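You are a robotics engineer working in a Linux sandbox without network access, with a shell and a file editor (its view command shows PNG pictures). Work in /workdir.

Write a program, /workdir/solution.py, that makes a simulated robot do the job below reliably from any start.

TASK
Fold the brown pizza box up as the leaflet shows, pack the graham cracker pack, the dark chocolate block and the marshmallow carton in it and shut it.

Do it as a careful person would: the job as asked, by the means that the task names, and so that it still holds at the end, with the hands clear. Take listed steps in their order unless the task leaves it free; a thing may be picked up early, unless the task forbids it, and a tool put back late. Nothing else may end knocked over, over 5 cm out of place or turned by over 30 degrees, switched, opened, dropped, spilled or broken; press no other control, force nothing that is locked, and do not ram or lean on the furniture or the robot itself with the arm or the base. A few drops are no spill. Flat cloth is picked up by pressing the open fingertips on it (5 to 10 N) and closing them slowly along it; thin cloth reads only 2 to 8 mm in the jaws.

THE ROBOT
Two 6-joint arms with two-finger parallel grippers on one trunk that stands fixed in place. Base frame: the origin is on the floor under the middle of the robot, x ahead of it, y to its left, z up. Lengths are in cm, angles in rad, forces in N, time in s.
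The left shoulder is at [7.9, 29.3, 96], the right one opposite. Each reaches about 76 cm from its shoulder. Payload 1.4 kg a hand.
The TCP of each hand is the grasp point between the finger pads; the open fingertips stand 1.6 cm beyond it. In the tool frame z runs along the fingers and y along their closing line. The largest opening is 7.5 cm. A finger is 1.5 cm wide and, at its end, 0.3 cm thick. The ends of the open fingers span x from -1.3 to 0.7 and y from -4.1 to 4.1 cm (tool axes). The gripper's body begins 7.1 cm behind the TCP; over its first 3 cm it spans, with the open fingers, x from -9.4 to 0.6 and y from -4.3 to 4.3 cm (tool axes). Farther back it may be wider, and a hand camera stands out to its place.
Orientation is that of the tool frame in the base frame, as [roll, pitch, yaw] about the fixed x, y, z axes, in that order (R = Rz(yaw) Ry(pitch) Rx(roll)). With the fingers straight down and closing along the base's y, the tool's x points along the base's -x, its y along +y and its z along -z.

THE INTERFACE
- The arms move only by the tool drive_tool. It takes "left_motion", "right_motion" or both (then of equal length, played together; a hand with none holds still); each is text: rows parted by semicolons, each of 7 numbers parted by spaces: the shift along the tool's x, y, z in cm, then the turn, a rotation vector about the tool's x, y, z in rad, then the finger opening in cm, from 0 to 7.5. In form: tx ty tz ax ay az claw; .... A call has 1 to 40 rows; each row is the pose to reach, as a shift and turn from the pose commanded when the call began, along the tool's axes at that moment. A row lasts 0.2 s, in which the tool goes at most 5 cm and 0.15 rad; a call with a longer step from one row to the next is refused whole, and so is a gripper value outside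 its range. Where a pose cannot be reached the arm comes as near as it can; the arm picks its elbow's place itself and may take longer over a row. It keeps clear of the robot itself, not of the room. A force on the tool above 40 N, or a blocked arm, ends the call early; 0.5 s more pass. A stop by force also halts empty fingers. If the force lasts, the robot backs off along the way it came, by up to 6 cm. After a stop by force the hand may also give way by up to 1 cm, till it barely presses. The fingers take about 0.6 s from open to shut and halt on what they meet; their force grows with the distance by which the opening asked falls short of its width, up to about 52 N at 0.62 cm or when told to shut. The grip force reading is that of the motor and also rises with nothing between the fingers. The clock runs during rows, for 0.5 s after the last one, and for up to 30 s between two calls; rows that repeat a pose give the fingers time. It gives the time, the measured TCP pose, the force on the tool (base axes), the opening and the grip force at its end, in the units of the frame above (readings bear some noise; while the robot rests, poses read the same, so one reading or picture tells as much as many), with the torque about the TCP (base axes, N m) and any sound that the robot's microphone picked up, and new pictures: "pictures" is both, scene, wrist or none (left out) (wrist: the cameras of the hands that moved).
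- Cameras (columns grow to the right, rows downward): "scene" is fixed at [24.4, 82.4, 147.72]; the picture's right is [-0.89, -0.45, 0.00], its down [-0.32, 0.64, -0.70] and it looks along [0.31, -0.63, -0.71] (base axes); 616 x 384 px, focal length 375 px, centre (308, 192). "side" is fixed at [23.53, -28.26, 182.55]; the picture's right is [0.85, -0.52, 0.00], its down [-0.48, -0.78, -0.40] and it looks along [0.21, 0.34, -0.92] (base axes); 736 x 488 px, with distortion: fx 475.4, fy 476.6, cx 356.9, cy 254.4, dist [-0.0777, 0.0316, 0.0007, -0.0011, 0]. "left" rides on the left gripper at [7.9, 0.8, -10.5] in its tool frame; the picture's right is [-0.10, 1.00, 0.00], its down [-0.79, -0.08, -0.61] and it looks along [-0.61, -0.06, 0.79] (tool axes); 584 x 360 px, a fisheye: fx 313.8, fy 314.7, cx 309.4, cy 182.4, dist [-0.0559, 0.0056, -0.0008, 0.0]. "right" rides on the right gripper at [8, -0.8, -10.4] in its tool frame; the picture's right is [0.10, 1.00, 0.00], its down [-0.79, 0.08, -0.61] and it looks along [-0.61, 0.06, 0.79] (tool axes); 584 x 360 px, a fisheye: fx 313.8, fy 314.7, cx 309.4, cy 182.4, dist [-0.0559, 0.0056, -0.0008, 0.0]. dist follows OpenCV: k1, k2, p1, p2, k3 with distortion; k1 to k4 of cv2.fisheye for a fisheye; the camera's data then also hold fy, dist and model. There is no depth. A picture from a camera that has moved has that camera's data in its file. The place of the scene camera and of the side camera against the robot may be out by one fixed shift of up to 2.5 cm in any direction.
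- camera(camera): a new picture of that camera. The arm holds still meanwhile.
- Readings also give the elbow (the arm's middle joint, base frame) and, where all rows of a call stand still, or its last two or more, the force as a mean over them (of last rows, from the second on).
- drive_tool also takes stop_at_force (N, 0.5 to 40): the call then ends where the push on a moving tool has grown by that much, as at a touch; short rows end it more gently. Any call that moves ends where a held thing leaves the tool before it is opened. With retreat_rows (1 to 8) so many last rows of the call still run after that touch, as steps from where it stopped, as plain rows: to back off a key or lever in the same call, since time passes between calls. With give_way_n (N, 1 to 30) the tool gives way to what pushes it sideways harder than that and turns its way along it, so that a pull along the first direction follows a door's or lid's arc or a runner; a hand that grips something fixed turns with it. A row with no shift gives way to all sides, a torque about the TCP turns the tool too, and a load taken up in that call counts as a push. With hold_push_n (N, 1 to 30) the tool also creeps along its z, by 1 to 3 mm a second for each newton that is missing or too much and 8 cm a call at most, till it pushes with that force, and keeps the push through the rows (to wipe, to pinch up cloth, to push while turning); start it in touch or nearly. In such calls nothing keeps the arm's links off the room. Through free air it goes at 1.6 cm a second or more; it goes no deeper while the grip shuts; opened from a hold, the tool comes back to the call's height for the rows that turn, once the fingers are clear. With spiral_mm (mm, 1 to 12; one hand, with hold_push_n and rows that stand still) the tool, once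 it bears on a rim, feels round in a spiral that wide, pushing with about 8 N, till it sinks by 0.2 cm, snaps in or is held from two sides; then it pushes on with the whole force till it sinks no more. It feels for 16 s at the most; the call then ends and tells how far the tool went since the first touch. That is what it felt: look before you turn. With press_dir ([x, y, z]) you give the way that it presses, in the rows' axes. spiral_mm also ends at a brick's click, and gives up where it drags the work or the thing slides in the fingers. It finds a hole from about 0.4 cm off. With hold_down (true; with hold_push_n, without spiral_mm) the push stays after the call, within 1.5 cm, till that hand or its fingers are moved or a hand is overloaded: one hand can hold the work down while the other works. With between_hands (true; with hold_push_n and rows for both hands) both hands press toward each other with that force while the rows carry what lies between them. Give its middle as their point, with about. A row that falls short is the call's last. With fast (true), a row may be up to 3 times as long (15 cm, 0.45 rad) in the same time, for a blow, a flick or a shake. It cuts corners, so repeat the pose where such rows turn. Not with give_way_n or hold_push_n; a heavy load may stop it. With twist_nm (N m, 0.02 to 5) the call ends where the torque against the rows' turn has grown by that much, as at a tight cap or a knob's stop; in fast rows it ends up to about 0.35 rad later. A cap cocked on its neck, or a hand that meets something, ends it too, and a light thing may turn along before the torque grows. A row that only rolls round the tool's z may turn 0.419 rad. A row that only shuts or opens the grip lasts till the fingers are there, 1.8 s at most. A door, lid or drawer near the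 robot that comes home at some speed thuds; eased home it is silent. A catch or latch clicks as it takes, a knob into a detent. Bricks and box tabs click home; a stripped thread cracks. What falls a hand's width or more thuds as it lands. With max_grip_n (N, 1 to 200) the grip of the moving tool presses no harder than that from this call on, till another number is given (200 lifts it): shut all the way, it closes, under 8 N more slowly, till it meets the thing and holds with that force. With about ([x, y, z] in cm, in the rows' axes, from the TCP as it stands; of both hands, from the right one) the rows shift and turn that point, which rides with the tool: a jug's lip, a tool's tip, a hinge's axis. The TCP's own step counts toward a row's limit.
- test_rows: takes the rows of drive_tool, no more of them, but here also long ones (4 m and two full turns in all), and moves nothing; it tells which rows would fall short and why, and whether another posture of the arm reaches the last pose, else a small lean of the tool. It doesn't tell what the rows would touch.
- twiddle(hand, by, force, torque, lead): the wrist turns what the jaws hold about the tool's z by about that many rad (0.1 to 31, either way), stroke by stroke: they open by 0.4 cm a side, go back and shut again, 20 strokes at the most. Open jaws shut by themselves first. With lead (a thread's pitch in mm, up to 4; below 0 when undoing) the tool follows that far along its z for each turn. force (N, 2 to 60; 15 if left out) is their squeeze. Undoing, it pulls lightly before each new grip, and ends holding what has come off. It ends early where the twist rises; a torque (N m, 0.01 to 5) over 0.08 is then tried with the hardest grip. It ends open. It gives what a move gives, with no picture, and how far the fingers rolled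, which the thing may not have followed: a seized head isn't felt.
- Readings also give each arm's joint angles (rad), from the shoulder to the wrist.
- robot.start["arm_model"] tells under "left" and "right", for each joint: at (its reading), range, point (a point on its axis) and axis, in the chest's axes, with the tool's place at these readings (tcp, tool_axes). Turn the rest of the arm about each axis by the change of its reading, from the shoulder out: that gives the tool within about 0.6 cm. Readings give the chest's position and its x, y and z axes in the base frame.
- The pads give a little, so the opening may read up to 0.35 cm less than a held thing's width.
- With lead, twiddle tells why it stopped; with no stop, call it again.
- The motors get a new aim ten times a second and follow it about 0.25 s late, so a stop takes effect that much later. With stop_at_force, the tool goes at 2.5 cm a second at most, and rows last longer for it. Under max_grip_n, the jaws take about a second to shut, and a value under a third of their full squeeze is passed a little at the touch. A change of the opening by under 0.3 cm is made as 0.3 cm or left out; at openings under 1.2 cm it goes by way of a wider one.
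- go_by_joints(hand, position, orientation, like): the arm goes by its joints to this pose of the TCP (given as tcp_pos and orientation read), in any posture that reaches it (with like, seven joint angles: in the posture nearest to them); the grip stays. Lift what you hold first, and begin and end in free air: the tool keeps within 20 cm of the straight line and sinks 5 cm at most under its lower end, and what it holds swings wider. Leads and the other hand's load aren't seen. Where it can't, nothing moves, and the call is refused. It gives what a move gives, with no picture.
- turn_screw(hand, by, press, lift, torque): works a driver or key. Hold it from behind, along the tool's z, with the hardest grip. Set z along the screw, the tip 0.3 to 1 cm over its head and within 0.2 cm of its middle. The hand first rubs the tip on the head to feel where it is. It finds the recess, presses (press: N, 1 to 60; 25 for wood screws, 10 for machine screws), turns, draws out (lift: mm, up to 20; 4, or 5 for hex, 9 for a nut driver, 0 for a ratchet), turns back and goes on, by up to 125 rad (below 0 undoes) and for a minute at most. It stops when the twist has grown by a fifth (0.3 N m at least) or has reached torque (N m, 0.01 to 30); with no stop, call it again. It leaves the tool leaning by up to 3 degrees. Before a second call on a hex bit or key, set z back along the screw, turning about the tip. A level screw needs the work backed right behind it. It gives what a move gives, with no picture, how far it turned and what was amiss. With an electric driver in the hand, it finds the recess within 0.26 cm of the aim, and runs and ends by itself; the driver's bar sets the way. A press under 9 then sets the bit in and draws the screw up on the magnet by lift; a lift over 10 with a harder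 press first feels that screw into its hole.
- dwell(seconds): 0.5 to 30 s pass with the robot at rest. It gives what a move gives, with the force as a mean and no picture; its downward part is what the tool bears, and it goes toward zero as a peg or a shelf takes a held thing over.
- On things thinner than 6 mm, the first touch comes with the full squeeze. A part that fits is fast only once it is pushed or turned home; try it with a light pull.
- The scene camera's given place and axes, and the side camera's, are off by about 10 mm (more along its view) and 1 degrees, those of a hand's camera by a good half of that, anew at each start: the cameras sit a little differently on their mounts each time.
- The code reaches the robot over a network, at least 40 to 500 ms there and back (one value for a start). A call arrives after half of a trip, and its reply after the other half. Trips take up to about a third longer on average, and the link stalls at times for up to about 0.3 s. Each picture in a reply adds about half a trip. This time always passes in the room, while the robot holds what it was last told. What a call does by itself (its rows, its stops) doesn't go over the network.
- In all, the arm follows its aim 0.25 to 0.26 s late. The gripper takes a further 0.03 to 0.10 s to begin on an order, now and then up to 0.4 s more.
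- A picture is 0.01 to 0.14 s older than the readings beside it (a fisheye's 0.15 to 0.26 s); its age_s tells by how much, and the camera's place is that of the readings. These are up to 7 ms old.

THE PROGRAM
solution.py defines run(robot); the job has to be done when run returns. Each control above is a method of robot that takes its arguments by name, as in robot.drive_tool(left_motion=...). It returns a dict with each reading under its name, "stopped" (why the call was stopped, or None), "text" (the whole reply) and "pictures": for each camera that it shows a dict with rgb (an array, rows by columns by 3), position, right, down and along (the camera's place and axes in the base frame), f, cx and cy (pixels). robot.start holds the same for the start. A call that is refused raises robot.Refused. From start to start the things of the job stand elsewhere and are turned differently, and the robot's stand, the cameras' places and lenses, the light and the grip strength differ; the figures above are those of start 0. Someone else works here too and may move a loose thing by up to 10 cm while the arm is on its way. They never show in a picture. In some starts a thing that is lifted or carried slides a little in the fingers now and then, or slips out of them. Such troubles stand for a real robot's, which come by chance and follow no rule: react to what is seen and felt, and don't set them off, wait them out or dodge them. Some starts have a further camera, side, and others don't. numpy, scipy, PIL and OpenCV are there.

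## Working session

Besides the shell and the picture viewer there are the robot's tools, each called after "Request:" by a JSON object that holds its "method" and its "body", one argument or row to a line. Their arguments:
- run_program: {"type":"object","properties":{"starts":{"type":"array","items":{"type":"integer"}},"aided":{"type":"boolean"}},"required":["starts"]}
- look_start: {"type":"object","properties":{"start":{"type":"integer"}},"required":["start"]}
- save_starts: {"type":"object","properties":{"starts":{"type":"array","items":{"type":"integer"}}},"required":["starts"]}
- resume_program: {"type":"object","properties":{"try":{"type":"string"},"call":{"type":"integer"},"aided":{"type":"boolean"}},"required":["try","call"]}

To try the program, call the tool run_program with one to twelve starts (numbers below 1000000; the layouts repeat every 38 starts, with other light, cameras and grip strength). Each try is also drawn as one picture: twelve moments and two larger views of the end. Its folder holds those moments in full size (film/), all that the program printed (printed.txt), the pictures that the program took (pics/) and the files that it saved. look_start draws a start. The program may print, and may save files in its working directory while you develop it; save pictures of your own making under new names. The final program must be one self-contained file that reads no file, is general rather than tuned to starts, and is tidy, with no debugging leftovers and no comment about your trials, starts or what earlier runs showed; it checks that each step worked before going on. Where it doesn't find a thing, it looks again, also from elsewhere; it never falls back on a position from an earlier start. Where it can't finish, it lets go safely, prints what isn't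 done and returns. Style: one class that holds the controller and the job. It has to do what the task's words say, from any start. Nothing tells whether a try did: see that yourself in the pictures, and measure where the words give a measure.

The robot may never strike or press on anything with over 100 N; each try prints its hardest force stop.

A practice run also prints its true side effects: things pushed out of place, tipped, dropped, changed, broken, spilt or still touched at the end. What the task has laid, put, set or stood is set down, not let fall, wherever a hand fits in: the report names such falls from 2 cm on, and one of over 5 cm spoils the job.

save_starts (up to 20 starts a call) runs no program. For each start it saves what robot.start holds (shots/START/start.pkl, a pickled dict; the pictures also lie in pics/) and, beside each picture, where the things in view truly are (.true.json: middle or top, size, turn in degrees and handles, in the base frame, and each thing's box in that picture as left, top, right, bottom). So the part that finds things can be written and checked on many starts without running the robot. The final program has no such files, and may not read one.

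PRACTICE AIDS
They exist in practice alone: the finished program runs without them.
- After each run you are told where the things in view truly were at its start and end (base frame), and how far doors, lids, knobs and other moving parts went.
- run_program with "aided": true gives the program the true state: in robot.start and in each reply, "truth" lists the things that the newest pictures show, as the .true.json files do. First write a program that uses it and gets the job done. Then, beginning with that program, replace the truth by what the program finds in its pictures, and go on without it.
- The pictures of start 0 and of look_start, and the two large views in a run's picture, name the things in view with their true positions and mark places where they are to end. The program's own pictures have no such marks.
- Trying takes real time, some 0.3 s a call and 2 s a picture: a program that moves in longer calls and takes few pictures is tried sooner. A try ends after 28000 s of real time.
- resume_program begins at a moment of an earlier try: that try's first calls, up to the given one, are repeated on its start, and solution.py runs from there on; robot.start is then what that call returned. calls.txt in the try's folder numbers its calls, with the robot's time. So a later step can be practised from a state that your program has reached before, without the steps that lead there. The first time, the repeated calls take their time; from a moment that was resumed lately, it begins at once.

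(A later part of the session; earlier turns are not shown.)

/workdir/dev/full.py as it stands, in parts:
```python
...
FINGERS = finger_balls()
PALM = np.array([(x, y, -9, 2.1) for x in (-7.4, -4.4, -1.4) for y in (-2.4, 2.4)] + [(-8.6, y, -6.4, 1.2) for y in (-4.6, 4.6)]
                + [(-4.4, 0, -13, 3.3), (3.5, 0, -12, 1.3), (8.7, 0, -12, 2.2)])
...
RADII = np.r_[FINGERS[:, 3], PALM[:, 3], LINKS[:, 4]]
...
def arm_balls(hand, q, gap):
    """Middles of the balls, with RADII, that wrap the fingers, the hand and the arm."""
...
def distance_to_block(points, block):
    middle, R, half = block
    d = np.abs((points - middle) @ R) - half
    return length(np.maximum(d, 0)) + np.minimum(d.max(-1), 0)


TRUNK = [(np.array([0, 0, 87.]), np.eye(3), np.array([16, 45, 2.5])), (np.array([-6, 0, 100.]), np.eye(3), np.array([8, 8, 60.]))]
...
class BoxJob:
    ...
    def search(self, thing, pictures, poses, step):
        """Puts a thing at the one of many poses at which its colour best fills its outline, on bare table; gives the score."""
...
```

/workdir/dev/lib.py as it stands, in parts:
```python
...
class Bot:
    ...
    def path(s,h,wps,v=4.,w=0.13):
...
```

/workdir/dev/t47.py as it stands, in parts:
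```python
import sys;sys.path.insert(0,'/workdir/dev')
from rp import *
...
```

Request:
{"method": "run_program", "body": {
  "starts": [1,2,3,4,5,6]
}}

```text
start 1: the program ran to its end; ended at 16 s after 110 calls; force stops 0; side effects: none; picture: runs/074_start1/film.png
truly, at the start (base frame, cm): brown pizza box middle [33.6, 8.8, 74.1], turned 9.0 degrees; graham cracker pack middle [25.8, -23.7, 75.1], turned -106.0 degrees; brown pizza box inside top [33.6, 8.9, 74.3], turned 9.0 degrees; dark chocolate block middle [37.5, -26.8, 74.8], turned -130.0 degrees; marshmallow carton middle [52.0, -22.6, 75.3], turned 39.0 degrees; brown pizza box left side middle [22.3, 7.1, 74.1], turned to -0.0 degrees (shut 90.0, open 0.0); brown pizza box left front ear middle [24.1, -4.6, 74.1], turned to -0.0 degrees (shut 90.0, open 0.0); brown pizza box front wall middle [35.4, -3.0, 74.1], turned to -0.0 degrees (shut 90.0, open 0.0); brown pizza box wall top middle [35.8, -6.1, 74.1], turned to -0.0 degrees (shut 90.0, open 0.0); brown pizza box inner wall middle [36.3, -9.1, 74.1], turned to -0.0 degrees (shut 90.0, open 0.0); brown pizza box left back ear middle [20.6, 18.7, 74.1], turned to 0.0 degrees (shut 90.0, open 0.0); brown pizza box back wall middle [31.8, 20.6, 74.1], turned to -0.0 degrees (shut 90.0, open 0.0); brown pizza box right side middle [44.9, 10.5, 74.1], turned to -0.0 degrees (shut 90.0, open 0.0); brown pizza box right front ear middle [46.6, -1.1, 74.1], turned to -0.0 degrees (shut 90.0, open 0.0); brown pizza box right back ear middle [43.1, 22.1, 74.1], turned to 0.0 degrees (shut 90.0, open 0.0); brown pizza box left lid wing middle [19.8, 30.6, 74.1], turned to 0.0 degrees (shut 90.0, open 0.0)
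truly, at the end (base frame, cm): brown pizza box middle [33.6, 8.8, 74.1], turned 9.0 degrees; graham cracker pack middle [25.8, -23.7, 75.1], turned -106.0 degrees; brown pizza box inside top [33.6, 8.9, 74.3], turned 9.0 degrees; dark chocolate block middle [37.5, -26.8, 74.8], turned -130.0 degrees; marshmallow carton middle [52.0, -22.6, 75.3], turned 39.0 degrees; brown pizza box left side middle [22.3, 7.1, 74.1], turned to -0.0 degrees (shut 90.0, open 0.0); brown pizza box left front ear middle [24.1, -4.6, 74.1], turned to -0.0 degrees (shut 90.0, open 0.0); brown pizza box front wall middle [35.4, -3.0, 74.1], turned to -0.0 degrees (shut 90.0, open 0.0); brown pizza box wall top middle [35.8, -6.1, 74.1], turned to -0.0 degrees (shut 90.0, open 0.0); brown pizza box inner wall middle [36.3, -9.1, 74.1], turned to -0.0 degrees (shut 90.0, open 0.0); brown pizza box left back ear middle [20.6, 18.7, 74.1], turned to 0.0 degrees (shut 90.0, open 0.0); brown pizza box back wall middle [31.8, 20.6, 74.1], turned to -0.0 degrees (shut 90.0, open 0.0); brown pizza box right side middle [44.9, 10.5, 74.1], turned to -0.0 degrees (shut 90.0, open 0.0); brown pizza box right front ear middle [46.6, -1.1, 74.1], turned to -0.0 degrees (shut 90.0, open 0.0); brown pizza box right back ear middle [43.1, 22.1, 74.1], turned to 0.0 degrees (shut 90.0, open 0.0); brown pizza box left lid wing middle [19.8, 30.6, 74.1], turned to 0.0 degrees (shut 90.0, open 0.0)
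truly, parts that move: brown pizza box left side turns from 90 (shut) to 0 (open) degrees: -0 at the start, -0 to -0 on the way, -0 at the end; brown pizza box left front ear turns from 90 (shut) to 0 (open) degrees: -0 at the start, -0 to -0 on the way, -0 at the end; brown pizza box front wall turns from 90 (shut) to 0 (open) degrees: -0 at the start, -0 to -0 on the way, -0 at the end; brown pizza box wall top turns from 90 (shut) to 0 (open) degrees: -0 at the start, -0 to -0 on the way, -0 at the end; brown pizza box inner wall turns from 90 (shut) to 0 (open) degrees: -0 at the start, -0 to -0 on the way, -0 at the end; brown pizza box left back ear turns from 90 (shut) to 0 (open) degrees: 0 at the start, 0 to 0 on the way, 0 at the end; brown pizza box back wall turns from 90 (shut) to 0 (open) degrees: -0 at the start, -0 to -0 on the way, -0 at the end; brown pizza box right side turns from 90 (shut) to 0 (open) degrees: -0 at the start, -0 to -0 on the way, -0 at the end

start 2: the program ran to its end; ended at 10 s after 110 calls; force stops 0; side effects: none; picture: runs/074_start2/film.png
truly, at the start (base frame, cm): brown pizza box middle [38.1, 19.2, 74.1], turned 5.0 degrees; graham cracker pack middle [30.1, -14.4, 75.1], turned -160.0 degrees; brown pizza box inside top [38.1, 19.4, 74.3], turned 5.0 degrees; dark chocolate block middle [49.7, -20.2, 74.8], turned -37.0 degrees; marshmallow carton middle [47.6, -9.9, 75.3], turned -175.0 degrees; brown pizza box left side middle [26.8, 18.2, 74.1], turned to -0.0 degrees (shut 90.0, open 0.0); brown pizza box left front ear middle [27.8, 6.5, 74.1], turned to -0.0 degrees (shut 90.0, open 0.0); brown pizza box front wall middle [39.2, 7.3, 74.1], turned to -0.0 degrees (shut 90.0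, open 0.0); brown pizza box wall top middle [39.4, 4.2, 74.1], turned to -0.0 degrees (shut 90.0, open 0.0); brown pizza box inner wall middle [39.7, 1.2, 74.1], turned to -0.0 degrees (shut 90.0, open 0.0); brown pizza box left back ear middle [25.8, 29.9, 74.1], turned to 0.0 degrees (shut 90.0, open 0.0); brown pizza box back wall middle [37.1, 31.1, 74.1], turned to -0.0 degrees (shut 90.0, open 0.0); brown pizza box right side middle [49.5, 20.2, 74.1], turned to -0.0 degrees (shut 90.0, open 0.0); brown pizza box right front ear middle [50.5, 8.4, 74.1], turned to -0.0 degrees (shut 90.0, open 0.0); brown pizza box right back ear middle [48.5, 31.9, 74.1], turned to 0.0 degrees (shut 90.0, open 0.0); brown pizza box left lid wing middle [25.8, 41.9, 74.1], turned to 0.0 degrees (shut 90.0, open 0.0)
truly, at the end (base frame, cm): brown pizza box middle [38.1, 19.2, 74.1], turned 5.0 degrees; graham cracker pack middle [30.1, -14.4, 75.1], turned -160.0 degrees; brown pizza box inside top [38.1, 19.4, 74.3], turned 5.0 degrees; dark chocolate block middle [49.7, -20.2, 74.8], turned -37.0 degrees; marshmallow carton middle [47.6, -9.9, 75.3], turned -175.0 degrees; brown pizza box left side middle [26.8, 18.2, 74.1], turned to -0.0 degrees (shut 90.0, open 0.0); brown pizza box left front ear middle [27.8, 6.5, 74.1], turned to -0.0 degrees (shut 90.0, open 0.0); brown pizza box front wall middle [39.2, 7.3, 74.1], turned to -0.0 degrees (shut 90.0, open 0.0); brown pizza box wall top middle [39.4, 4.2, 74.1], turned to -0.0 degrees (shut 90.0, open 0.0); brown pizza box inner wall middle [39.7, 1.2, 74.1], turned to -0.0 degrees (shut 90.0, open 0.0); brown pizza box left back ear middle [25.8, 29.9, 74.1], turned to 0.0 degrees (shut 90.0, open 0.0); brown pizza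 box back wall middle [37.1, 31.1, 74.1], turned to -0.0 degrees (shut 90.0, open 0.0); brown pizza box right side middle [49.5, 20.2, 74.1], turned to -0.0 degrees (shut 90.0, open 0.0); brown pizza box right front ear middle [50.5, 8.4, 74.1], turned to -0.0 degrees (shut 90.0, open 0.0); brown pizza box right back ear middle [48.5, 31.9, 74.1], turned to 0.0 degrees (shut 90.0, open 0.0); brown pizza box left lid wing middle [25.8, 41.9, 74.1], turned to 0.0 degrees (shut 90.0, open 0.0)
truly, parts that move: brown pizza box left side turns from 90 (shut) to 0 (open) degrees: -0 at the start, -0 to -0 on the way, -0 at the end; brown pizza box left front ear turns from 90 (shut) to 0 (open) degrees: -0 at the start, -0 to -0 on the way, -0 at the end; brown pizza box front wall turns from 90 (shut) to 0 (open) degrees: -0 at the start, -0 to -0 on the way, -0 at the end; brown pizza box wall top turns from 90 (shut) to 0 (open) degrees: -0 at the start, -0 to -0 on the way, -0 at the end; brown pizza box inner wall turns from 90 (shut) to 0 (open) degrees: -0 at the start, -0 to -0 on the way, -0 at the end; brown pizza box left back ear turns from 90 (shut) to 0 (open) degrees: 0 at the start, 0 to 0 on the way, 0 at the end; brown pizza box back wall turns from 90 (shut) to 0 (open) degrees: -0 at the start, -0 to -0 on the way, -0 at the end; brown pizza box right side turns from 90 (shut) to 0 (open) degrees: -0 at the start, -0 to -0 on the way, -0 at the end

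start 3: the program ran to its end; ended at 44 s after 110 calls; force stops 0; side effects: none; picture: runs/074_start3/film.png
truly, at the start (base frame, cm): brown pizza box middle [50.6, 20.5, 74.1], turned 10.0 degrees; graham cracker pack middle [31.6, -4.8, 75.1], turned 108.0 degrees; brown pizza box inside top [50.6, 20.7, 74.3], turned 10.0 degrees; dark chocolate block middle [44.1, -13.4, 74.8], turned 1.0 degrees; marshmallow carton middle [60.2, -6.2, 75.3], turned 179.0 degrees; brown pizza box left side middle [39.4, 18.5, 74.1], turned to -0.0 degrees (shut 90.0, open 0.0); brown pizza box left back ear middle [37.4, 30.1, 74.1], turned to 0.0 degrees (shut 90.0, open 0.0); brown pizza box left front ear middle [41.5, 7.0, 74.1], turned to -0.0 degrees (shut 90.0, open 0.0); brown pizza box back wall middle [48.6, 32.3, 74.1], turned to -0.0 degrees (shut 90.0, open 0.0); brown pizza box left lid wing middle [36.3, 42.0, 74.1], turned to 0.0 degrees (shut 90.0, open 0.0); brown pizza box front wall middle [52.7, 8.8, 74.1], turned to -0.0 degrees (shut 90.0, open 0.0); brown pizza box wall top middle [53.3, 5.7, 74.1], turned to -0.0 degrees (shut 90.0, open 0.0); brown pizza box lid middle [46.6, 43.5, 74.1], turned to 0.0 degrees (shut 90.0, open 0.0); brown pizza box inner wall middle [53.8, 2.7, 74.1], turned to -0.0 degrees (shut 90.0, open 0.0); brown pizza box right side middle [61.9, 22.5, 74.1], turned to -0.0 degrees (shut 90.0, open 0.0); brown pizza box right back ear middle [59.8, 34.1, 74.1], turned to 0.0 degrees (shut 90.0, open 0.0)
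truly, at the end (base frame, cm): brown pizza box middle [50.6, 20.5, 74.1], turned 10.0 degrees; graham cracker pack middle [31.6, -4.8, 75.1], turned 108.0 degrees; brown pizza box inside top [50.6, 20.7, 74.3], turned 10.0 degrees; dark chocolate block middle [44.1, -13.4, 74.8], turned 1.0 degrees; marshmallow carton middle [60.2, -6.2, 75.3], turned 179.0 degrees; brown pizza box left side middle [39.4, 18.5, 74.1], turned to -0.0 degrees (shut 90.0, open 0.0); brown pizza box left back ear middle [37.4, 30.1, 74.1], turned to 0.0 degrees (shut 90.0, open 0.0); brown pizza box left front ear middle [41.5, 7.0, 74.1], turned to -0.0 degrees (shut 90.0, open 0.0); brown pizza box back wall middle [48.6, 32.3, 74.1], turned to -0.0 degrees (shut 90.0, open 0.0); brown pizza box left lid wing middle [36.3, 42.0, 74.1], turned to 0.0 degrees (shut 90.0, open 0.0); brown pizza box front wall middle [52.7, 8.8, 74.1], turned to -0.0 degrees (shut 90.0, open 0.0); brown pizza box wall top middle [53.3, 5.7, 74.1], turned to -0.0 degrees (shut 90.0, open 0.0); brown pizza box lid middle [46.6, 43.5, 74.1], turned to 0.0 degrees (shut 90.0, open 0.0); brown pizza box inner wall middle [53.8, 2.7, 74.1], turned to -0.0 degrees (shut 90.0, open 0.0); brown pizza box right side middle [61.9, 22.5, 74.1], turned to -0.0 degrees (shut 90.0, open 0.0); brown pizza box right back ear middle [59.8, 34.1, 74.1], turned to 0.0 degrees (shut 90.0, open 0.0)
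truly, parts that move: brown pizza box left side turns from 90 (shut) to 0 (open) degrees: -0 at the start, -0 to -0 on the way, -0 at the end; brown pizza box left back ear turns from 90 (shut) to 0 (open) degrees: 0 at the start, 0 to 0 on the way, 0 at the end; brown pizza box left front ear turns from 90 (shut) to 0 (open) degrees: -0 at the start, -0 to -0 on the way, -0 at the end; brown pizza box back wall turns from 90 (shut) to 0 (open) degrees: -0 at the start, -0 to -0 on the way, -0 at the end; brown pizza box left lid wing turns from 90 (shut) to 0 (open) degrees: 0 at the start, 0 to 0 on the way, 0 at the end; brown pizza box front wall turns from 90 (shut) to 0 (open) degrees: -0 at the start, -0 to -0 on the way, -0 at the end; brown pizza box wall top turns from 90 (shut) to 0 (open) degrees: -0 at the start, -0 to -0 on the way, -0 at the end; brown pizza box lid turns from 90 (shut) to 0 (open) degrees: 0 at the start, 0 to 0 on the way, 0 at the end

start 4: the program ran to its end; ended at 19 s after 110 calls; force stops 0; side effects: none; picture: runs/074_start4/film.png
truly, at the start (base frame, cm): brown pizza box middle [51.6, 10.8, 74.1], turned 21.0 degrees; graham cracker pack middle [42.8, -15.0, 75.1], turned -99.0 degrees; brown pizza box inside top [51.5, 10.9, 74.3], turned 21.0 degrees; dark chocolate block middle [54.9, -19.6, 74.8], turned 65.0 degrees; marshmallow carton middle [68.5, -27.9, 75.3], turned 10.0 degrees; brown pizza box left side middle [40.9, 6.7, 74.1], turned to -0.0 degrees (shut 90.0, open 0.0); brown pizza box left back ear middle [36.7, 17.7, 74.1], turned to 0.0 degrees (shut 90.0, open 0.0); brown pizza box left front ear middle [45.2, -4.3, 74.1], turned to -0.0 degrees (shut 90.0, open 0.0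); brown pizza box back wall middle [47.3, 21.9, 74.1], turned to -0.0 degrees (shut 90.0, open 0.0); brown pizza box left lid wing middle [33.4, 29.2, 74.1], turned to 0.0 degrees (shut 90.0, open 0.0); brown pizza box front wall middle [55.9, -0.3, 74.1], turned to -0.0 degrees (shut 90.0, open 0.0); brown pizza box lid middle [43.2, 32.6, 74.1], turned to -0.0 degrees (shut 90.0, open 0.0); brown pizza box wall top middle [57.0, -3.2, 74.1], turned to -0.0 degrees (shut 90.0, open 0.0); brown pizza box inner wall middle [58.1, -6.1, 74.1], turned to -0.0 degrees (shut 90.0, open 0.0); brown pizza box right side middle [62.2, 14.9, 74.1], turned to -0.0 degrees (shut 90.0, open 0.0); brown pizza box right back ear middle [58.0, 25.9, 74.1], turned to 0.0 degrees (shut 90.0, open 0.0)
truly, at the end (base frame, cm): brown pizza box middle [51.6, 10.8, 74.1], turned 21.0 degrees; graham cracker pack middle [42.8, -15.0, 75.1], turned -99.0 degrees; brown pizza box inside top [51.5, 10.9, 74.3], turned 21.0 degrees; dark chocolate block middle [54.9, -19.6, 74.8], turned 65.0 degrees; marshmallow carton middle [68.5, -27.9, 75.3], turned 10.0 degrees; brown pizza box left side middle [40.9, 6.7, 74.1], turned to -0.0 degrees (shut 90.0, open 0.0); brown pizza box left back ear middle [36.7, 17.7, 74.1], turned to 0.0 degrees (shut 90.0, open 0.0); brown pizza box left front ear middle [45.2, -4.3, 74.1], turned to -0.0 degrees (shut 90.0, open 0.0); brown pizza box back wall middle [47.3, 21.9, 74.1], turned to -0.0 degrees (shut 90.0, open 0.0); brown pizza box left lid wing middle [33.4, 29.2, 74.1], turned to 0.0 degrees (shut 90.0, open 0.0); brown pizza box front wall middle [55.9, -0.3, 74.1], turned to -0.0 degrees (shut 90.0, open 0.0); brown pizza box lid middle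 [43.2, 32.6, 74.1], turned to -0.0 degrees (shut 90.0, open 0.0); brown pizza box wall top middle [57.0, -3.2, 74.1], turned to -0.0 degrees (shut 90.0, open 0.0); brown pizza box inner wall middle [58.1, -6.1, 74.1], turned to -0.0 degrees (shut 90.0, open 0.0); brown pizza box right side middle [62.2, 14.9, 74.1], turned to -0.0 degrees (shut 90.0, open 0.0); brown pizza box right back ear middle [58.0, 25.9, 74.1], turned to 0.0 degrees (shut 90.0, open 0.0)
truly, parts that move: brown pizza box left side turns from 90 (shut) to 0 (open) degrees: -0 at the start, -0 to -0 on the way, -0 at the end; brown pizza box left back ear turns from 90 (shut) to 0 (open) degrees: 0 at the start, 0 to 0 on the way, 0 at the end; brown pizza box left front ear turns from 90 (shut) to 0 (open) degrees: -0 at the start, -0 to -0 on the way, -0 at the end; brown pizza box back wall turns from 90 (shut) to 0 (open) degrees: -0 at the start, -0 to -0 on the way, -0 at the end; brown pizza box left lid wing turns from 90 (shut) to 0 (open) degrees: 0 at the start, 0 to 0 on the way, 0 at the end; brown pizza box front wall turns from 90 (shut) to 0 (open) degrees: -0 at the start, -0 to -0 on the way, -0 at the end; brown pizza box lid turns from 90 (shut) to 0 (open) degrees: -0 at the start, -0 to -0 on the way, -0 at the end; brown pizza box wall top turns from 90 (shut) to 0 (open) degrees: -0 at the start, -0 to -0 on the way, -0 at the end

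start 5: the program ran to its end; ended at 48 s after 110 calls; force stops 0; side effects: none; picture: runs/074_start5/film.png
truly, at the start (base frame, cm): brown pizza box middle [47.6, 19.4, 74.1], turned -14.0 degrees; graham cracker pack middle [41.2, -7.1, 75.1], turned -100.0 degrees; brown pizza box inside top [47.6, 19.6, 74.3], turned -14.0 degrees; dark chocolate block middle [66.2, -16.3, 74.8], turned 9.0 degrees; marshmallow carton middle [50.5, -20.2, 75.3], turned -70.0 degrees; brown pizza box left side middle [36.5, 22.2, 74.1], turned to -0.0 degrees (shut 90.0, open 0.0); brown pizza box left front ear middle [33.7, 10.8, 74.1], turned to -0.0 degrees (shut 90.0, open 0.0); brown pizza box front wall middle [44.7, 7.9, 74.1], turned to -0.0 degrees (shut 90.0, open 0.0); brown pizza box left back ear middle [39.4, 33.6, 74.1], turned to 0.0 degrees (shut 90.0, open 0.0); brown pizza box wall top middle [44.0, 4.9, 74.1], turned to -0.0 degrees (shut 90.0, open 0.0); brown pizza box inner wall middle [43.3, 1.9, 74.1], turned to -0.0 degrees (shut 90.0, open 0.0); brown pizza box back wall middle [50.5, 31.0, 74.1], turned to -0.0 degrees (shut 90.0, open 0.0); brown pizza box right side middle [58.7, 16.7, 74.1], turned to -0.0 degrees (shut 90.0, open 0.0); brown pizza box right front ear middle [55.8, 5.3, 74.1], turned to -0.0 degrees (shut 90.0, open 0.0); brown pizza box left lid wing middle [43.2, 44.9, 74.1], turned to 0.0 degrees (shut 90.0, open 0.0); brown pizza box right back ear middle [61.5, 28.1, 74.1], turned to 0.0 degrees (shut 90.0, open 0.0)
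truly, at the end (base frame, cm): brown pizza box middle [47.6, 19.4, 74.1], turned -14.0 degrees; graham cracker pack middle [41.2, -7.1, 75.1], turned -100.0 degrees; brown pizza box inside top [47.6, 19.6, 74.3], turned -14.0 degrees; dark chocolate block middle [66.2, -16.3, 74.8], turned 9.0 degrees; marshmallow carton middle [50.5, -20.2, 75.3], turned -70.0 degrees; brown pizza box left side middle [36.5, 22.2, 74.1], turned to -0.0 degrees (shut 90.0, open 0.0); brown pizza box left front ear middle [33.7, 10.8, 74.1], turned to -0.0 degrees (shut 90.0, open 0.0); brown pizza box front wall middle [44.7, 7.9, 74.1], turned to -0.0 degrees (shut 90.0, open 0.0); brown pizza box left back ear middle [39.4, 33.6, 74.1], turned to 0.0 degrees (shut 90.0, open 0.0); brown pizza box wall top middle [44.0, 4.9, 74.1], turned to -0.0 degrees (shut 90.0, open 0.0); brown pizza box inner wall middle [43.3, 1.9, 74.1], turned to -0.0 degrees (shut 90.0, open 0.0); brown pizza box back wall middle [50.5, 31.0, 74.1], turned to -0.0 degrees (shut 90.0, open 0.0); brown pizza box right side middle [58.7, 16.7, 74.1], turned to -0.0 degrees (shut 90.0, open 0.0); brown pizza box right front ear middle [55.8, 5.3, 74.1], turned to -0.0 degrees (shut 90.0, open 0.0); brown pizza box left lid wing middle [43.2, 44.9, 74.1], turned to 0.0 degrees (shut 90.0, open 0.0); brown pizza box right back ear middle [61.5, 28.1, 74.1], turned to 0.0 degrees (shut 90.0, open 0.0)
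truly, parts that move: brown pizza box left side turns from 90 (shut) to 0 (open) degrees: -0 at the start, -0 to -0 on the way, -0 at the end; brown pizza box left front ear turns from 90 (shut) to 0 (open) degrees: -0 at the start, -0 to -0 on the way, -0 at the end; brown pizza box front wall turns from 90 (shut) to 0 (open) degrees: -0 at the start, -0 to -0 on the way, -0 at the end; brown pizza box left back ear turns from 90 (shut) to 0 (open) degrees: 0 at the start, 0 to 0 on the way, 0 at the end; brown pizza box wall top turns from 90 (shut) to 0 (open) degrees: -0 at the start, -0 to -0 on the way, -0 at the end; brown pizza box inner wall turns from 90 (shut) to 0 (open) degrees: -0 at the start, -0 to -0 on the way, -0 at the end; brown pizza box back wall turns from 90 (shut) to 0 (open) degrees: -0 at the start, -0 to -0 on the way, -0 at the end; brown pizza box right side turns from 90 (shut) to 0 (open) degrees: -0 at the start, -0 to -0 on the way, -0 at the end

start 6: the program ran to its end; ended at 49 s after 110 calls; force stops 0; side effects: none; picture: runs/074_start6/film.png
truly, at the start (base frame, cm): brown pizza box middle [41.0, 12.8, 74.1], turned 8.0 degrees; graham cracker pack middle [41.6, -28.4, 75.1], turned -85.0 degrees; brown pizza box inside top [41.0, 13.0, 74.3], turned 8.0 degrees; dark chocolate block middle [59.9, -26.0, 74.8], turned -166.0 degrees; marshmallow carton middle [63.3, -3.1, 75.3], turned 165.0 degrees; brown pizza box left side middle [29.7, 11.3, 74.1], turned to -0.0 degrees (shut 90.0, open 0.0); brown pizza box back wall middle [39.4, 24.6, 74.1], turned to -0.0 degrees (shut 90.0, open 0.0); brown pizza box left back ear middle [28.1, 22.9, 74.1], turned to 0.0 degrees (shut 90.0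, open 0.0); brown pizza box front wall middle [42.6, 1.0, 74.1], turned to -0.0 degrees (shut 90.0, open 0.0); brown pizza box right side middle [52.3, 14.3, 74.1], turned to -0.0 degrees (shut 90.0, open 0.0); brown pizza box inner wall middle [43.4, -5.1, 74.1], turned to -0.0 degrees (shut 90.0, open 0.0); brown pizza box left front ear middle [31.2, -0.4, 74.1], turned to -0.0 degrees (shut 90.0, open 0.0); brown pizza box right back ear middle [50.7, 26.0, 74.1], turned to 0.0 degrees (shut 90.0, open 0.0); brown pizza box wall top middle [43.0, -2.1, 74.1], turned to -0.0 degrees (shut 90.0, open 0.0); brown pizza box lid middle [37.9, 35.9, 74.1], turned to 0.0 degrees (shut 90.0, open 0.0); brown pizza box left lid wing middle [27.6, 34.9, 74.1], turned to 0.0 degrees (shut 90.0, open 0.0)
truly, at the end (base frame, cm): brown pizza box middle [41.0, 12.8, 74.1], turned 8.0 degrees; graham cracker pack middle [41.6, -28.4, 75.1], turned -85.0 degrees; brown pizza box inside top [41.0, 13.0, 74.3], turned 8.0 degrees; dark chocolate block middle [59.9, -26.0, 74.8], turned -166.0 degrees; marshmallow carton middle [63.3, -3.1, 75.3], turned 165.0 degrees; brown pizza box left side middle [29.7, 11.3, 74.1], turned to -0.0 degrees (shut 90.0, open 0.0); brown pizza box back wall middle [39.4, 24.6, 74.1], turned to -0.0 degrees (shut 90.0, open 0.0); brown pizza box left back ear middle [28.1, 22.9, 74.1], turned to 0.0 degrees (shut 90.0, open 0.0); brown pizza box front wall middle [42.6, 1.0, 74.1], turned to -0.0 degrees (shut 90.0, open 0.0); brown pizza box right side middle [52.3, 14.3, 74.1], turned to -0.0 degrees (shut 90.0, open 0.0); brown pizza box inner wall middle [43.4, -5.1, 74.1], turned to -0.0 degrees (shut 90.0, open 0.0); brown pizza box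 left front ear middle [31.2, -0.4, 74.1], turned to -0.0 degrees (shut 90.0, open 0.0); brown pizza box right back ear middle [50.7, 26.0, 74.1], turned to 0.0 degrees (shut 90.0, open 0.0); brown pizza box wall top middle [43.0, -2.1, 74.1], turned to -0.0 degrees (shut 90.0, open 0.0); brown pizza box lid middle [37.9, 35.9, 74.1], turned to 0.0 degrees (shut 90.0, open 0.0); brown pizza box left lid wing middle [27.6, 34.9, 74.1], turned to 0.0 degrees (shut 90.0, open 0.0)
truly, parts that move: brown pizza box left side turns from 90 (shut) to 0 (open) degrees: -0 at the start, -0 to -0 on the way, -0 at the end; brown pizza box back wall turns from 90 (shut) to 0 (open) degrees: -0 at the start, -0 to -0 on the way, -0 at the end; brown pizza box left back ear turns from 90 (shut) to 0 (open) degrees: 0 at the start, 0 to 0 on the way, 0 at the end; brown pizza box front wall turns from 90 (shut) to 0 (open) degrees: -0 at the start, -0 to -0 on the way, -0 at the end; brown pizza box right side turns from 90 (shut) to 0 (open) degrees: -0 at the start, -0 to -0 on the way, -0 at the end; brown pizza box inner wall turns from 90 (shut) to 0 (open) degrees: -0 at the start, -0 to -0 on the way, -0 at the end; brown pizza box left front ear turns from 90 (shut) to 0 (open) degrees: -0 at the start, -0 to -0 on the way, -0 at the end; brown pizza box right back ear turns from 90 (shut) to 0 (open) degrees: 0 at the start, 0 to 0 on the way, 0 at the end
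```

```bash
cd /workdir; cat > dev/t48.py <<'E'
import sys,glob;sys.path.insert(0,'/workdir/dev')
from aid import *
D=[]
for f in sorted(glob.glob('/workdir/runs/074*/body.pkl')):
    o,t0,t1=pickle.load(open(f,'rb'));print(int(t0)%10000,int(t1-t0));D+=o
import collections
print(collections.Counter(re.sub(r'[-\d.]+','N',r)[:150] for _,_,r in D).most_common(6))
rows=[]
for h,q,r in D:
    m=re.search(r"row 4[^;]*robot's body; short by ([\d.]+)",r)
    if not m and 'short' in r and 'row 4' in r: continue
    B=arm_balls(h,q,7.5);d=np.array([distance_to_block(B,bl)-RADII for bl in TRUNK]);n=len(FINGERS);k=len(PALM)
    rows.append((float(m[1]) if m else 0,d[0,:n].min(),d[0,n:n+k].min(),d[0,n+k+3:].min(),d[1].min(),d[0].argmin()-len(RADII),*B[d[0].argmin()]))
rows=np.array(rows);pickle.dump(D,open('/workdir/dev/body.pkl','wb'))
m=rows[:,1:5].min(1)
for lo in np.arange(-1,5,.5): s=(m>=lo)&(m<lo+.5);print(lo,s.sum(),(rows[s,0]>0).sum())
print(rows[(rows[:,0]>0)&(m>2)])
E
python3 dev/t48.py
```

```text
3914 22
3927 17
3913 38
3915 23
3928 39
3914 40
[('every row is in reach', 439), ("left hand would fall short: row N (row N: the arm would meet the robot's body; short by N cm and N rad; no clear posture reaches the last pose from he", 56), ("right hand would fall short: row N (row N: the arm would meet the robot's body; short by N cm and N rad; no clear posture reaches the last pose from h", 52), ('right hand would fall short: row N, N (row N: the arm would meet the other arm; short by N cm and N rad; no clear posture reaches the last pose from h', 16), ('right hand would fall short: row N (row N: the arm would meet the other arm; short by N cm and N rad; no clear posture reaches the last pose from here', 15), ("left hand would fall short: row N, N (row N: the arm would meet the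 robot's body; short by N cm and N rad; no clear posture reaches the last pose from", 14)]
-1.0 37 15
-0.5 39 20
0.0 69 21
0.5 47 11
1.0 54 8
1.5 58 10
2.0 56 11
2.5 47 6
3.0 63 6
3.5 54 6
4.0 45 1
4.5 45 2
[[  1.9   2.7   5.5  13.7   5.4 -61.   18.2 -29.5  91.6]
 [  6.7  11.8   2.2   5.4  18.  -13.   14.3  28.4  80.1]
 [  4.8   8.2   3.9   5.5  12.2 -22.   18.5  -9.4  79. ]
 [  1.8   3.1   8.8  16.7  14.5 -58.   18.8 -23.7  91.4]
 [  3.    9.3   4.3  14.8  13.2 -13.   11.3  30.1  96. ]
 [  4.1   7.9   3.7   3.6   8.6  -1.   23.   -5.1  85.1]
 [  4.   10.5   3.3   3.5   8.9 -13.   14.6  -5.1  79. ]
 [  1.    2.9   4.5  10.5  12.  -25.   18.9  -4.9  82.2]
 [  1.1   2.8   2.1   4.   18.6 -18.   20.2 -30.4  84.1]
 [  3.8   2.3   2.6   8.7  15.5 -33.   19.1 -30.9  89.2]
 [  3.   13.7   2.8   4.3   9.2 -13.   15.   -4.4  79.5]
 [  4.7  13.2   3.    7.9  10.8 -13.   15.    8.2  79.3]
 [  4.    9.2   2.2   4.3  20.2 -13.   14.6 -35.5  80.1]
 [  6.1  13.5   3.7   8.   10.9 -13.   15.1  -4.8  78.6]
 [  0.9   5.7   2.7   3.2   9.  -23.   19.8  -1.2  81.5]
 [  4.9  12.1   2.4   6.1  10.6 -13.   14.8  -5.3  79.9]
 [  2.2   4.1   2.4   3.7   8.9 -23.   18.8  -1.6  80.9]
 [  5.2  13.9   3.4  11.   19.9 -13.   14.7  26.1  78.9]
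 [  2.7  12.1   3.5   5.   13.6 -13.   15.9 -15.7  78.8]
 [  4.9   3.8   4.5  12.9  16.6 -32.   19.1 -24.9  92.9]
 [  1.2   2.    7.8  14.4  12.1 -46.   18.1  35.8  90.9]
 [  1.2  11.5   2.8   4.6  11.6 -13.   17.1   4.1  79.6]
 [  0.4  12.6   3.7   6.6  15.8 -13.   18.3  15.6  79. ]
 [  8.3  13.5   5.    4.7  14.6  -6.   24.8 -18.8  89.1]
 [  7.7  12.3   3.6   6.4   9.6 -13.   13.4 -11.   78.7]
 [  6.6   9.2   4.6   2.2  25.9  -1.   21.5  39.1  83.4]
 [  2.8   3.6   3.4   9.8  17.8 -13.   11.1 -26.3  95.1]
 [  5.3  13.    6.1   2.   15.7  -6.   22.1 -18.5  89. ]
 [  6.5  14.9   6.4   5.    9.5 -12.   13.5  16.8  96.7]
 [  5.6  13.1   2.9   7.3  10.6 -13.   14.8   6.9  79.4]
 [  5.4   6.8   2.3   5.1  10.8 -13.   15.2  -2.6  80. ]
 [  2.2  10.4   4.9   4.6  11.2  -6.   24.4   4.7  91.9]
 [  2.5   5.3   2.    2.3   9.8 -18.   18.9  -4.7  81.5]]
```

```bash
cd /workdir; cat > dev/t49.py <<'E'
import sys,glob;sys.path.insert(0,'/workdir/dev')
from aid import *
from scipy.optimize import differential_evolution as de
D=pickle.load(open('/workdir/dev/body.pkl','rb'));B=[];y=[]
for h,q,r in D:
    if 'every row' in r: y.append(0)
    elif re.search(r"short: row 4 \(row 4: the arm would meet the robot's body",r): y.append(1)
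    else: continue
    B.append(arm_balls(h,q,7.5))
B=np.array(B);y=np.array(y);print(len(y),y.sum())
n=len(FINGERS);k=len(PALM)
def dist(x):
    bl=[(np.array([0,0,(x[1]+x[2])/2]),np.eye(3),np.array([x[0],x[3],(x[2]-x[1])/2])),(np.array([0,0,100.]),np.eye(3),np.array([x[4],x[5],60])),(np.array([0,0,90.]),np.eye(3),np.array([x[9],40,x[10]]))]
    r=RADII.copy();r[:n]+=x[6];r[n:n+k]+=x[7];r[n+k:]+=x[8];r[n+k-1]+=x[11]
    return np.min([(distance_to_block(B,b)-r)[:,np.r_[:n+k,n+k+3:len(RADII)]].min(1) for b in bl],0)
def loss(x):
    d=dist(x);return np.where(y>0,np.logaddexp(0,2*d)*2,np.logaddexp(0,-2*d)).clip(0,5).sum()
r=de(loss,[(10,22),(70,88),(86,100),(30,60),(0,16),(5,25),(-2,3),(-2,3),(-2,3),(0,16),(0,25),(0,6)],maxiter=40,popsize=8,seed=1,polish=False);print(r.x,r.fun)
d=dist(r.x)
for lo in np.arange(-2,4,.5): s=(d>=lo)&(d<lo+.5);print(lo,s.sum(),y[s].sum(),end=' | ')
print((d>4).sum(),y[d>4].sum())
E
time python3 dev/t49.py
```

```text
557 118
[16.5 76.7 86.6 41.9  1.6 13.3  0.1 -1.1 -0.  11.2  0.3  0.2] 154.58991774455262
-2.0 13 12 | -1.5 15 14 | -1.0 24 20 | -0.5 29 14 | 0.0 28 4 | 0.5 38 6 | 1.0 37 1 | 1.5 52 0 | 2.0 39 1 | 2.5 33 2 | 3.0 44 2 | 3.5 42 1 | 126 4
real	0m50.632s
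user	0m41.757s
sys	0m8.491s
```

```bash
cd /workdir; cat dev/ed.py; cat dev/dry.py | cut -c1-200; cat src/i_pack.py src/j_shut.py
```

```text
def sub(p,*pairs):
    p='/workdir/src/'+p+'.py';s=open(p).read()
    for a,b in zip(pairs[::2],pairs[1::2]):
        assert a in s,(p,a);s=s.replace(a,b)
    open(p,'w').write(s)
def cut(p,a,b,new):
    p='/workdir/src/'+p+'.py';s=open(p).read();i=s.index(a);j=s.index(b,i) if b else len(s);open(p,'w').write(s[:i]+new+s[j:])
import sys,os;sys.path.insert(0,'/workdir/dev')
from full import *
import pickle,time
from cam import truth,start
np.set_printoptions(precision=1,suppress=True,linewidth=200)
AB={n:''.join(w[0] for w in n.split()) for n in [*PANELS,*SNACKS,'box']};AB['far wing']='fW';AB['near wing']='nW'
class Dry(BoxJob):
    def __init__(s,n):
        class F: start=start(n)
        BoxJob.__init__(s,F);s.n=n;s.out=[];s.worst=9
    def survey(s):
        T=truth(s.n);pics=list(s.cameras.values());s.find_table(pics);s.choose_parking()
        s.find('box',pics);off=s.box[:2]-T['brown pizza box']['centre'][:2];s.top=s.top-off
        assert s.find('leaflet',pics);v=s.value('leaflet')-np.r_[off,0];s.state[:]=0;s.assume('leaflet',v);s.assume('table',74)
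        for n in('box',*SNACKS):
            t=T.get({'box':'brown pizza box'}.get(n,n))
            if t: s.assume(n,[*t['centre'][:2],np.radians(t['yaw'])])
            else: s.assume(n,[35,-30,0]);s.out+=['?'+AB[n]]
        s.found={'leaflet',*SNACKS};s.park(*HANDS);s.out+=['@%.0f,%.0f,%.1f'%tuple(s.box)]
    def call(s,*a,**k): pass
    def take_bearing(s,h): s.aim[h]=chain(h,s.joints(h))[:2]
    def leading(s,h,q,l): return q
    def press(s,h,pivot,R,order,gap,finger,*a,**k): s.move(h,pivot,np.array(R),gap,at=pad(gap,-finger));s.readings[h+'_finger_gap']=gap-.2
    def drive(s,h,q,gaps,speed,**k):
        if len(q)>1 and np.abs(np.diff(q,axis=0)).max()>1.5: s.out+=['JUMP']
        s.readings[h+'_joint angles']=np.insert(q[-1],2,0);s.take_bearing(h);s.gap[h]=s.readings[h+'_finger_gap']=np.ravel(gaps)[-1]
        o=OTHER[h];a=s.apart(s.balls(h,q,s.gap[h]),s.balls(o,s.joints(o),s.gap[o])).min()
        if a<-1.5: s.out+=['HIT%.1f:%s'%(a,sys._getframe(2).f_code.co_name)]
    def hover(s,h,tip,R,gap,at=TIP,thing=0): s.travel(h,s.joints_for(h,np.array(tip,float),R,at),gap)
    def overview(s): s.park(*HANDS)
    def observe(s,g=({},)):
        for n,a in g[0].items(): s.assume(n,a)
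        s.overview()
    def seek(s,n,p): s.found.add(n)
    def check_grip(s,*a): pass
    def seat_tabs(s,*a): return True
    def locate(s,n):
        if n not in s.found:
            o,R=s.box_frame();s.assume(n,[*(o+R[:,1]*SNACKS[n][1][2])[:2],s.box[2]]);s.found.add(n);s.packed.add(n)
    def slide(s,t,g,*a):
        s.out+=['[%s%s>%.0f,%.0f,%.1f]'%('' if t=='box' else AB[t],'' if t=='box' else '%.0f,%.0f'%tuple(s.value(t)[:2]),*g)];BoxJob.slide(s,t,g,*a)
    def arrange(s,t,planner,ideal):
        r=BoxJob.arrange(s,t,planner,ideal);s.cost=planner()[0];return r
    def attempt(s,action,*a):
        if action.__name__!='slide' and s.cost>7: s.out+=['%s:%s=%.0f'%(action.__name__[:5],AB[a[0]],s.cost)]
        try: action(*a)
        except RuntimeError as e:
            import traceback
            s.out+=['!%s:%s %s %s'%(action.__name__,AB[a[0]],e,[f.lineno for f in traceback.extract_tb(e.__traceback__)[1:3]])]
            for h in HANDS: s.readings[h+'_joint angles']=np.insert(s.parked[h],2,0);s.take_bearing(h)
            s.busy.clear()
    def release(s): pass
if __name__=='__main__':
  for n in map(int,sys.argv[1:]):
    t0=time.time();d=Dry(n);d.work();print(n,'%.0fs'%(time.time()-t0),*d.out,flush=True)

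    # ------------------------------------------------------------ packing

    def snack_pose(self, name):
        """A snack's middle and axes in the box's frame."""
        (middle, R, _), (origin, Rb) = self.things[name], self.box_frame()
        return (middle - origin) @ Rb, Rb.T @ R

    def plan_pack(self, name):
        """Chooses the hand and its axes on a snack, where it lies and in the box; gives the cost and the choice."""
        half, lanes = SNACKS[name]
        middle, axes = self.snack_pose(name)
        pitch, roll, finger, flip = grid(range(-15, 51, 5), (0, 8, -8), (1, -1), (0, 1))
        taking, laying = axes @ straddling(Y, 0, roll, pitch, finger), turn(2, flip * np.pi) @ straddling(Y, 0, 0, pitch, finger)
        spots = np.array([middle + 9 * Z, middle, (0, lanes[0], 10), (0, lanes[2], 1.5)])
        gaps, cost = 2 * half[1] + np.array([2, 2, 0, 0]), ((pitch - 15) / 20) ** 2 + (roll / 5) ** 2
        options = []
        for hand in HANDS:
            numbers, costs, _ = self.postures(hand, spots, np.stack([taking, taking, laying, laying], 1), gaps, cost,
                                              touching=[name, *self.packed, 'near back ear', 'far back ear'], best=1)
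            options += [(cost, hand, axes.T @ taking[i], laying[i]) for i, cost in zip(numbers, costs)]
        return self.cheapest(options)

    def pack(self, name, hand, grip, laying):
        """Takes a snack by its long sides and lays it in its lane across the box."""
        half, lanes = SNACKS[name]
        (middle, axes), wide = self.snack_pose(name), min(7.5, 2 * half[1] + 2.6)
        height = max(2 * half[2] - 1.5, .3 + lowest(axes @ grip, wide))
        self.park(OTHER[hand])
        self.hover(hand, middle + 9 * Z, axes @ grip, wide, thing=name)
        middle, axes = self.snack_pose(name)
        tip, R = middle + (height - half[2]) * Z, axes @ grip
        self.move(hand, [tip + 7 * Z, tip + 3 * Z, tip], R, wide, speed=1.5)
        self.move(hand, [tip] * 6, R, 0, max_grip_n=8)
        self.check_grip(hand, name)
        self.found.discard(name)
        self.packed.discard(name)
        self.move(hand, tip + 7 * Z, R, 0, speed=2)
        self.check_grip(hand, name)
        self.carry(hand, (0, lanes[0], height + 7), laying)
        self.check_grip(hand, name)
        low = height + CARD
        self.move(hand, [(0, lanes[0], low + 3), (0, lanes[1], low + 2.8), (0, lanes[1], low + .5), (0, lanes[2], low + .45), (0, lanes[2], low - .1)], laying, 0, speed=.7)
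        gap = self.readings[hand + '_finger_gap'] + .8
        self.move(hand, [(0, lanes[2], low)] * 3, laying, gap, speed=.5)
        self.move(hand, [(0, lanes[2], low + 2.5), (0, lanes[2], 10)], laying, gap, speed=1.5)

    def check_grip(self, hand, name):
        if abs(self.readings[hand + '_finger_gap'] - 2 * SNACKS[name][0][1]) > .8:
            raise RuntimeError(f'the {name} is not in the fingers as it should be')

    def carry(self, hand, goal, R):
        """Takes what the hand holds straight across, turning it the way that the wrist allows."""
        tip = self.tip(hand)[0]
        start, end = self.joints(hand), self.joints_for(hand, np.array(goal, float), R)
        share = np.linspace(0, 1, 9)[1:, None]
        turned = self.box_frame()[1].T @ self.mounting(hand)[0] @ chain(hand, start + share * (end - start) + self.value(hand)[:6])[1]
        self.move(hand, tip + share * (goal - tip), turned, 0, speed=3)

    def locate(self, name):
        """Looks down into the box for a snack; if it is not in there, finds it on the table."""
        origin, Rb = self.box_frame()
        hand = HANDS[int(origin[1] < 15)]
        postures = self.viewpoints(hand, origin, (28, 36), 2000)
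        eyes = np.array([self.camera_pose({'name': hand, 'joints': q})[0] for q in postures])
        pictures = self.view_from(hand, postures[np.argsort(length(eyes[:, :2] - origin[:2]))])
        self.assume('box', doubt=(.4, .4, .02))
        self.confirm('box', pictures)
        origin, Rb = self.box_frame()
        x, y, yaw = grid(np.arange(-6, 6.1, .5), np.arange(-8, 8.1, .5), np.radians(np.arange(0, 180, 6)))
        before = self.estimates()
        self.packed.add(name)
        if self.search(name, pictures, np.c_[np.c_[x, y] @ Rb[:2, :2].T + origin[:2], yaw + self.box[2]], .5) > .4:
            self.confirm(name, pictures)
            self.found.add(name)
        else:
            self.state, self.spread = before
            self.packed.discard(name)
            self.seek(name, self.overview())

    def lies_well(self, name, tolerance):
        """Tells if a snack lies in the box, clear of the wings' way and within so much of its lane."""
        if name not in self.packed:
            return False
        (middle, axes), (half, lanes) = self.snack_pose(name), SNACKS[name]
        extent = np.abs(axes[:2]) @ half
        return abs(middle[0]) + extent[0] < 7.2 + .2 * tolerance and abs(middle[1] - lanes[2]) + extent[1] < half[1] + tolerance

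    def pack_snack(self, name):
        for attempt in range(6):
            if self.lies_well(name, 2 + attempt):
                return
            if name in self.packed:
                cost, *choice = self.plan_pack(name)
                if cost > COLLIDING:
                    continue
            else:
                choice = self.arrange(name, lambda: self.plan_pack(name), (38, -18, self.value(name)[2]))
            self.attempt(self.pack, name, *choice)
            self.locate(name)
        if name not in self.packed:
            raise RuntimeError(f'the {name} does not get into the box')

    def lid_stages(self):
        """States of the closing lid, with how far from its hinge it is pushed, and the opening of the pushing hand."""
        first = np.array([self.folds[name] for name in LID[:2]])
        stages = np.array([(48, 13, 15, 2), (72, 17, 13.5, 3), (89, 22, 11.5, 4), (89.5, 38, 9, 6), (89.8, 50, 6.8, 6.5), (90, 59, 5.1, 6.5)], float)
        stages = np.r_[[(*first, np.interp(first.sum(), [60, 150], [15, 8]), 2)], stages[(stages[:, :2].sum(1) > first.sum() + 12) | (stages[:, 0] == 90)]]
        return self.posed(LID[:2], stages), stages[:, 2], stages[:, 3]

    @staticmethod
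    def on_face(name, folds, place, reach):
        """A point on the outer face of a panel of the lid, so far from its crease, and the way into that face."""
        Rp, tp = panel_frames(folds)[name]
        return tp + Rp @ (place, PANELS[name][2] + reach, -CARD / 2), Rp[:, 2]

    def tuck_stages(self):
        """States of the lid as its flap is tucked in: where the inner and the outer finger lie, the hand's roll and the push."""
        # the lid's crease and the flap's, how far from the edge the inner and the outer finger lie, the push on the lid and on the flap
        rest = min(self.folds['lid flap'], 72)
        stages = np.array([(48, rest - 25, 3, 4.2, 0, 0), (60, rest - 15, 3, 3.8, .7, 0), (66, 85, 3.5, 3.4, 1, 2),
                           (68, 110, 4, 3.4, 1, 3), (73, 107, 4, 3.4, 1, 3), (77, 102, 4, 3.2, 1, 2.5)])
        states = self.posed(LID, np.c_[np.full(len(stages), 90), stages[:, :2]])
        tops, downs = map(np.array, zip(*(self.on_face('lid', folds, 0, width_of('lid') - inner) for folds, inner in zip(states, stages[:, 2]))))
        faces, backs = map(np.array, zip(*(self.on_face('lid flap', folds, 0, outer) for folds, outer in zip(states, stages[:, 3]))))
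        return states, tops, faces, np.degrees(np.arctan2(*(tops - faces).T[:0:-1])), stages[:, 4:5] * downs + stages[:, 5:] * backs

    def plan_shut(self, name):
        """Chooses the hands and postures for shutting the lid; gives the cost and the choice."""
        states, reaches, gaps = self.lid_stages()
        skew, pitch, finger = grid((-15, 0, 15), range(-30, 41, 10), (1, -1))
        R = np.stack([straddling(Y, skew, roll, pitch, finger) for roll in np.interp(reaches, [5, 14], [41, 28])], 1)
        tips = np.array([self.on_face(name, folds, 0, reach)[0] for folds, reach in zip(states, reaches)]) + Y
        tucked, tops, _, rolls, _ = self.tuck_stages()
        ways = skews, pitches, fingers = grid((-10, 0, 10), range(-20, 31, 5), (1, -1))
        axes = np.stack([straddling(-Y, skews, roll, pitches, fingers) for roll in (12, *rolls, 40)], 1)
        spots, widths = np.r_[[(0, -4, 5.8)], tops, [(0, -9.7, 3.5)]], np.r_[7.5, [5.5] * len(tops), 0]
        options = []
        for hand in HANDS:
            behind = self.postures(hand, tips, R, gaps, (pitch / 25) ** 2 + (skew / 15) ** 2, states, LID, at=pad(gaps, -finger[:, None]), stepwise=True)
            ahead = self.postures(OTHER[hand], spots, axes, widths, (pitches / 15) ** 2 + (skews / 8) ** 2, [{**tucked[0], name: 90}, *tucked, tucked[0]],
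                                  PANELS, at=pad(widths, -fingers[:, None]), stepwise=True)
            total, i, j = self.best_pair(behind, ahead)
            if i is not None:
                options.append((total, hand, R[i], finger[i], [way[j] for way in ways]))
        return self.cheapest(options)

    def shut_lid(self, name, hand, R, finger, ahead):
        """One hand pushes the lid over and then backs the box; the other stops it from sliding and tucks the flap in."""
        states, reaches, gaps = self.lid_stages()
        spots, ways = zip(*(self.on_face('lid', folds, 0, reach) for folds, reach in zip(states, reaches)))
        tips = np.array([just_touching('lid', folds, spot, A, gap, -way, -finger) for folds, spot, A, way, gap in zip(states, spots, R, ways, gaps)])
        forces = np.array([way * max(0, .3 * (folds['lid'] - 10)) / reach for folds, way, reach in zip(states, ways, reaches)])
        at, other, stop, axes = pad(gaps, -finger), OTHER[hand], np.array([0, -9.7, 3.5]), straddling(-Y, ahead[0], 40, *ahead[1:])
        self.hover(other, stop - 2 * Y + 5 * Z, axes, 0)
        self.move(other, [stop - 2 * Y, stop], axes, 0, speed=1.5)
        self.busy.add(other)
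        self.hover(hand, tips[0] + 2.5 * Y - 6 * R[0, :, 2], R[0], gaps[0], at[0])
        self.move(hand, tips[0] + 2.5 * Y, R[0], gaps[0], at=at[0])
        for k in range(len(states)):
            self.move(hand, [tips[k]] * 2, R[k], gaps[k], forces[k], at[k], 1.2)
        for crease in LID[:2]:
            self.assume(crease, states[-1][crease], 5)
        self.busy = {hand}
        self.move(other, stop - 4 * Y + 2 * Z, axes, 0)
        self.tuck_flap(other, *ahead)

    def tuck_flap(self, hand, skew, pitch, finger):
        """Straddles the lid's front edge, folds the flap in with the outer finger and leads it down into the box."""
        for top, face, roll, force in zip(*self.tuck_stages()[1:]):
            gap, R = min(7.5, length(top - face)), straddling(-Y, skew, roll, pitch, finger)
            if not force.any():
                self.hover(hand, top - 3 * R[:, 2], R, gap, pad(gap, -finger))
            self.move(hand, [face] * 2, R, gap, force, pad(gap, finger), .8)
        R, gaps = straddling(-Y, skew, 12, pitch, finger), np.array([gap, gap, 7.5, 7.5])
        self.move(hand, [top] * 4, R, gaps, -2 * Z, pad(gaps, -finger), 1)
        top[2] = 5.8
        self.move(hand, [top] * 2, R, 7.5, -8 * Z, pad(7.5, -finger), 1)
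        self.call('dwell', seconds=30)
        self.withdraw(OTHER[hand], 14)
        self.move(hand, [top + .5 * Z, top + 2 * Z], R, 7.5, at=pad(7.5, -finger), speed=.5)
        self.withdraw(hand, 14)
```

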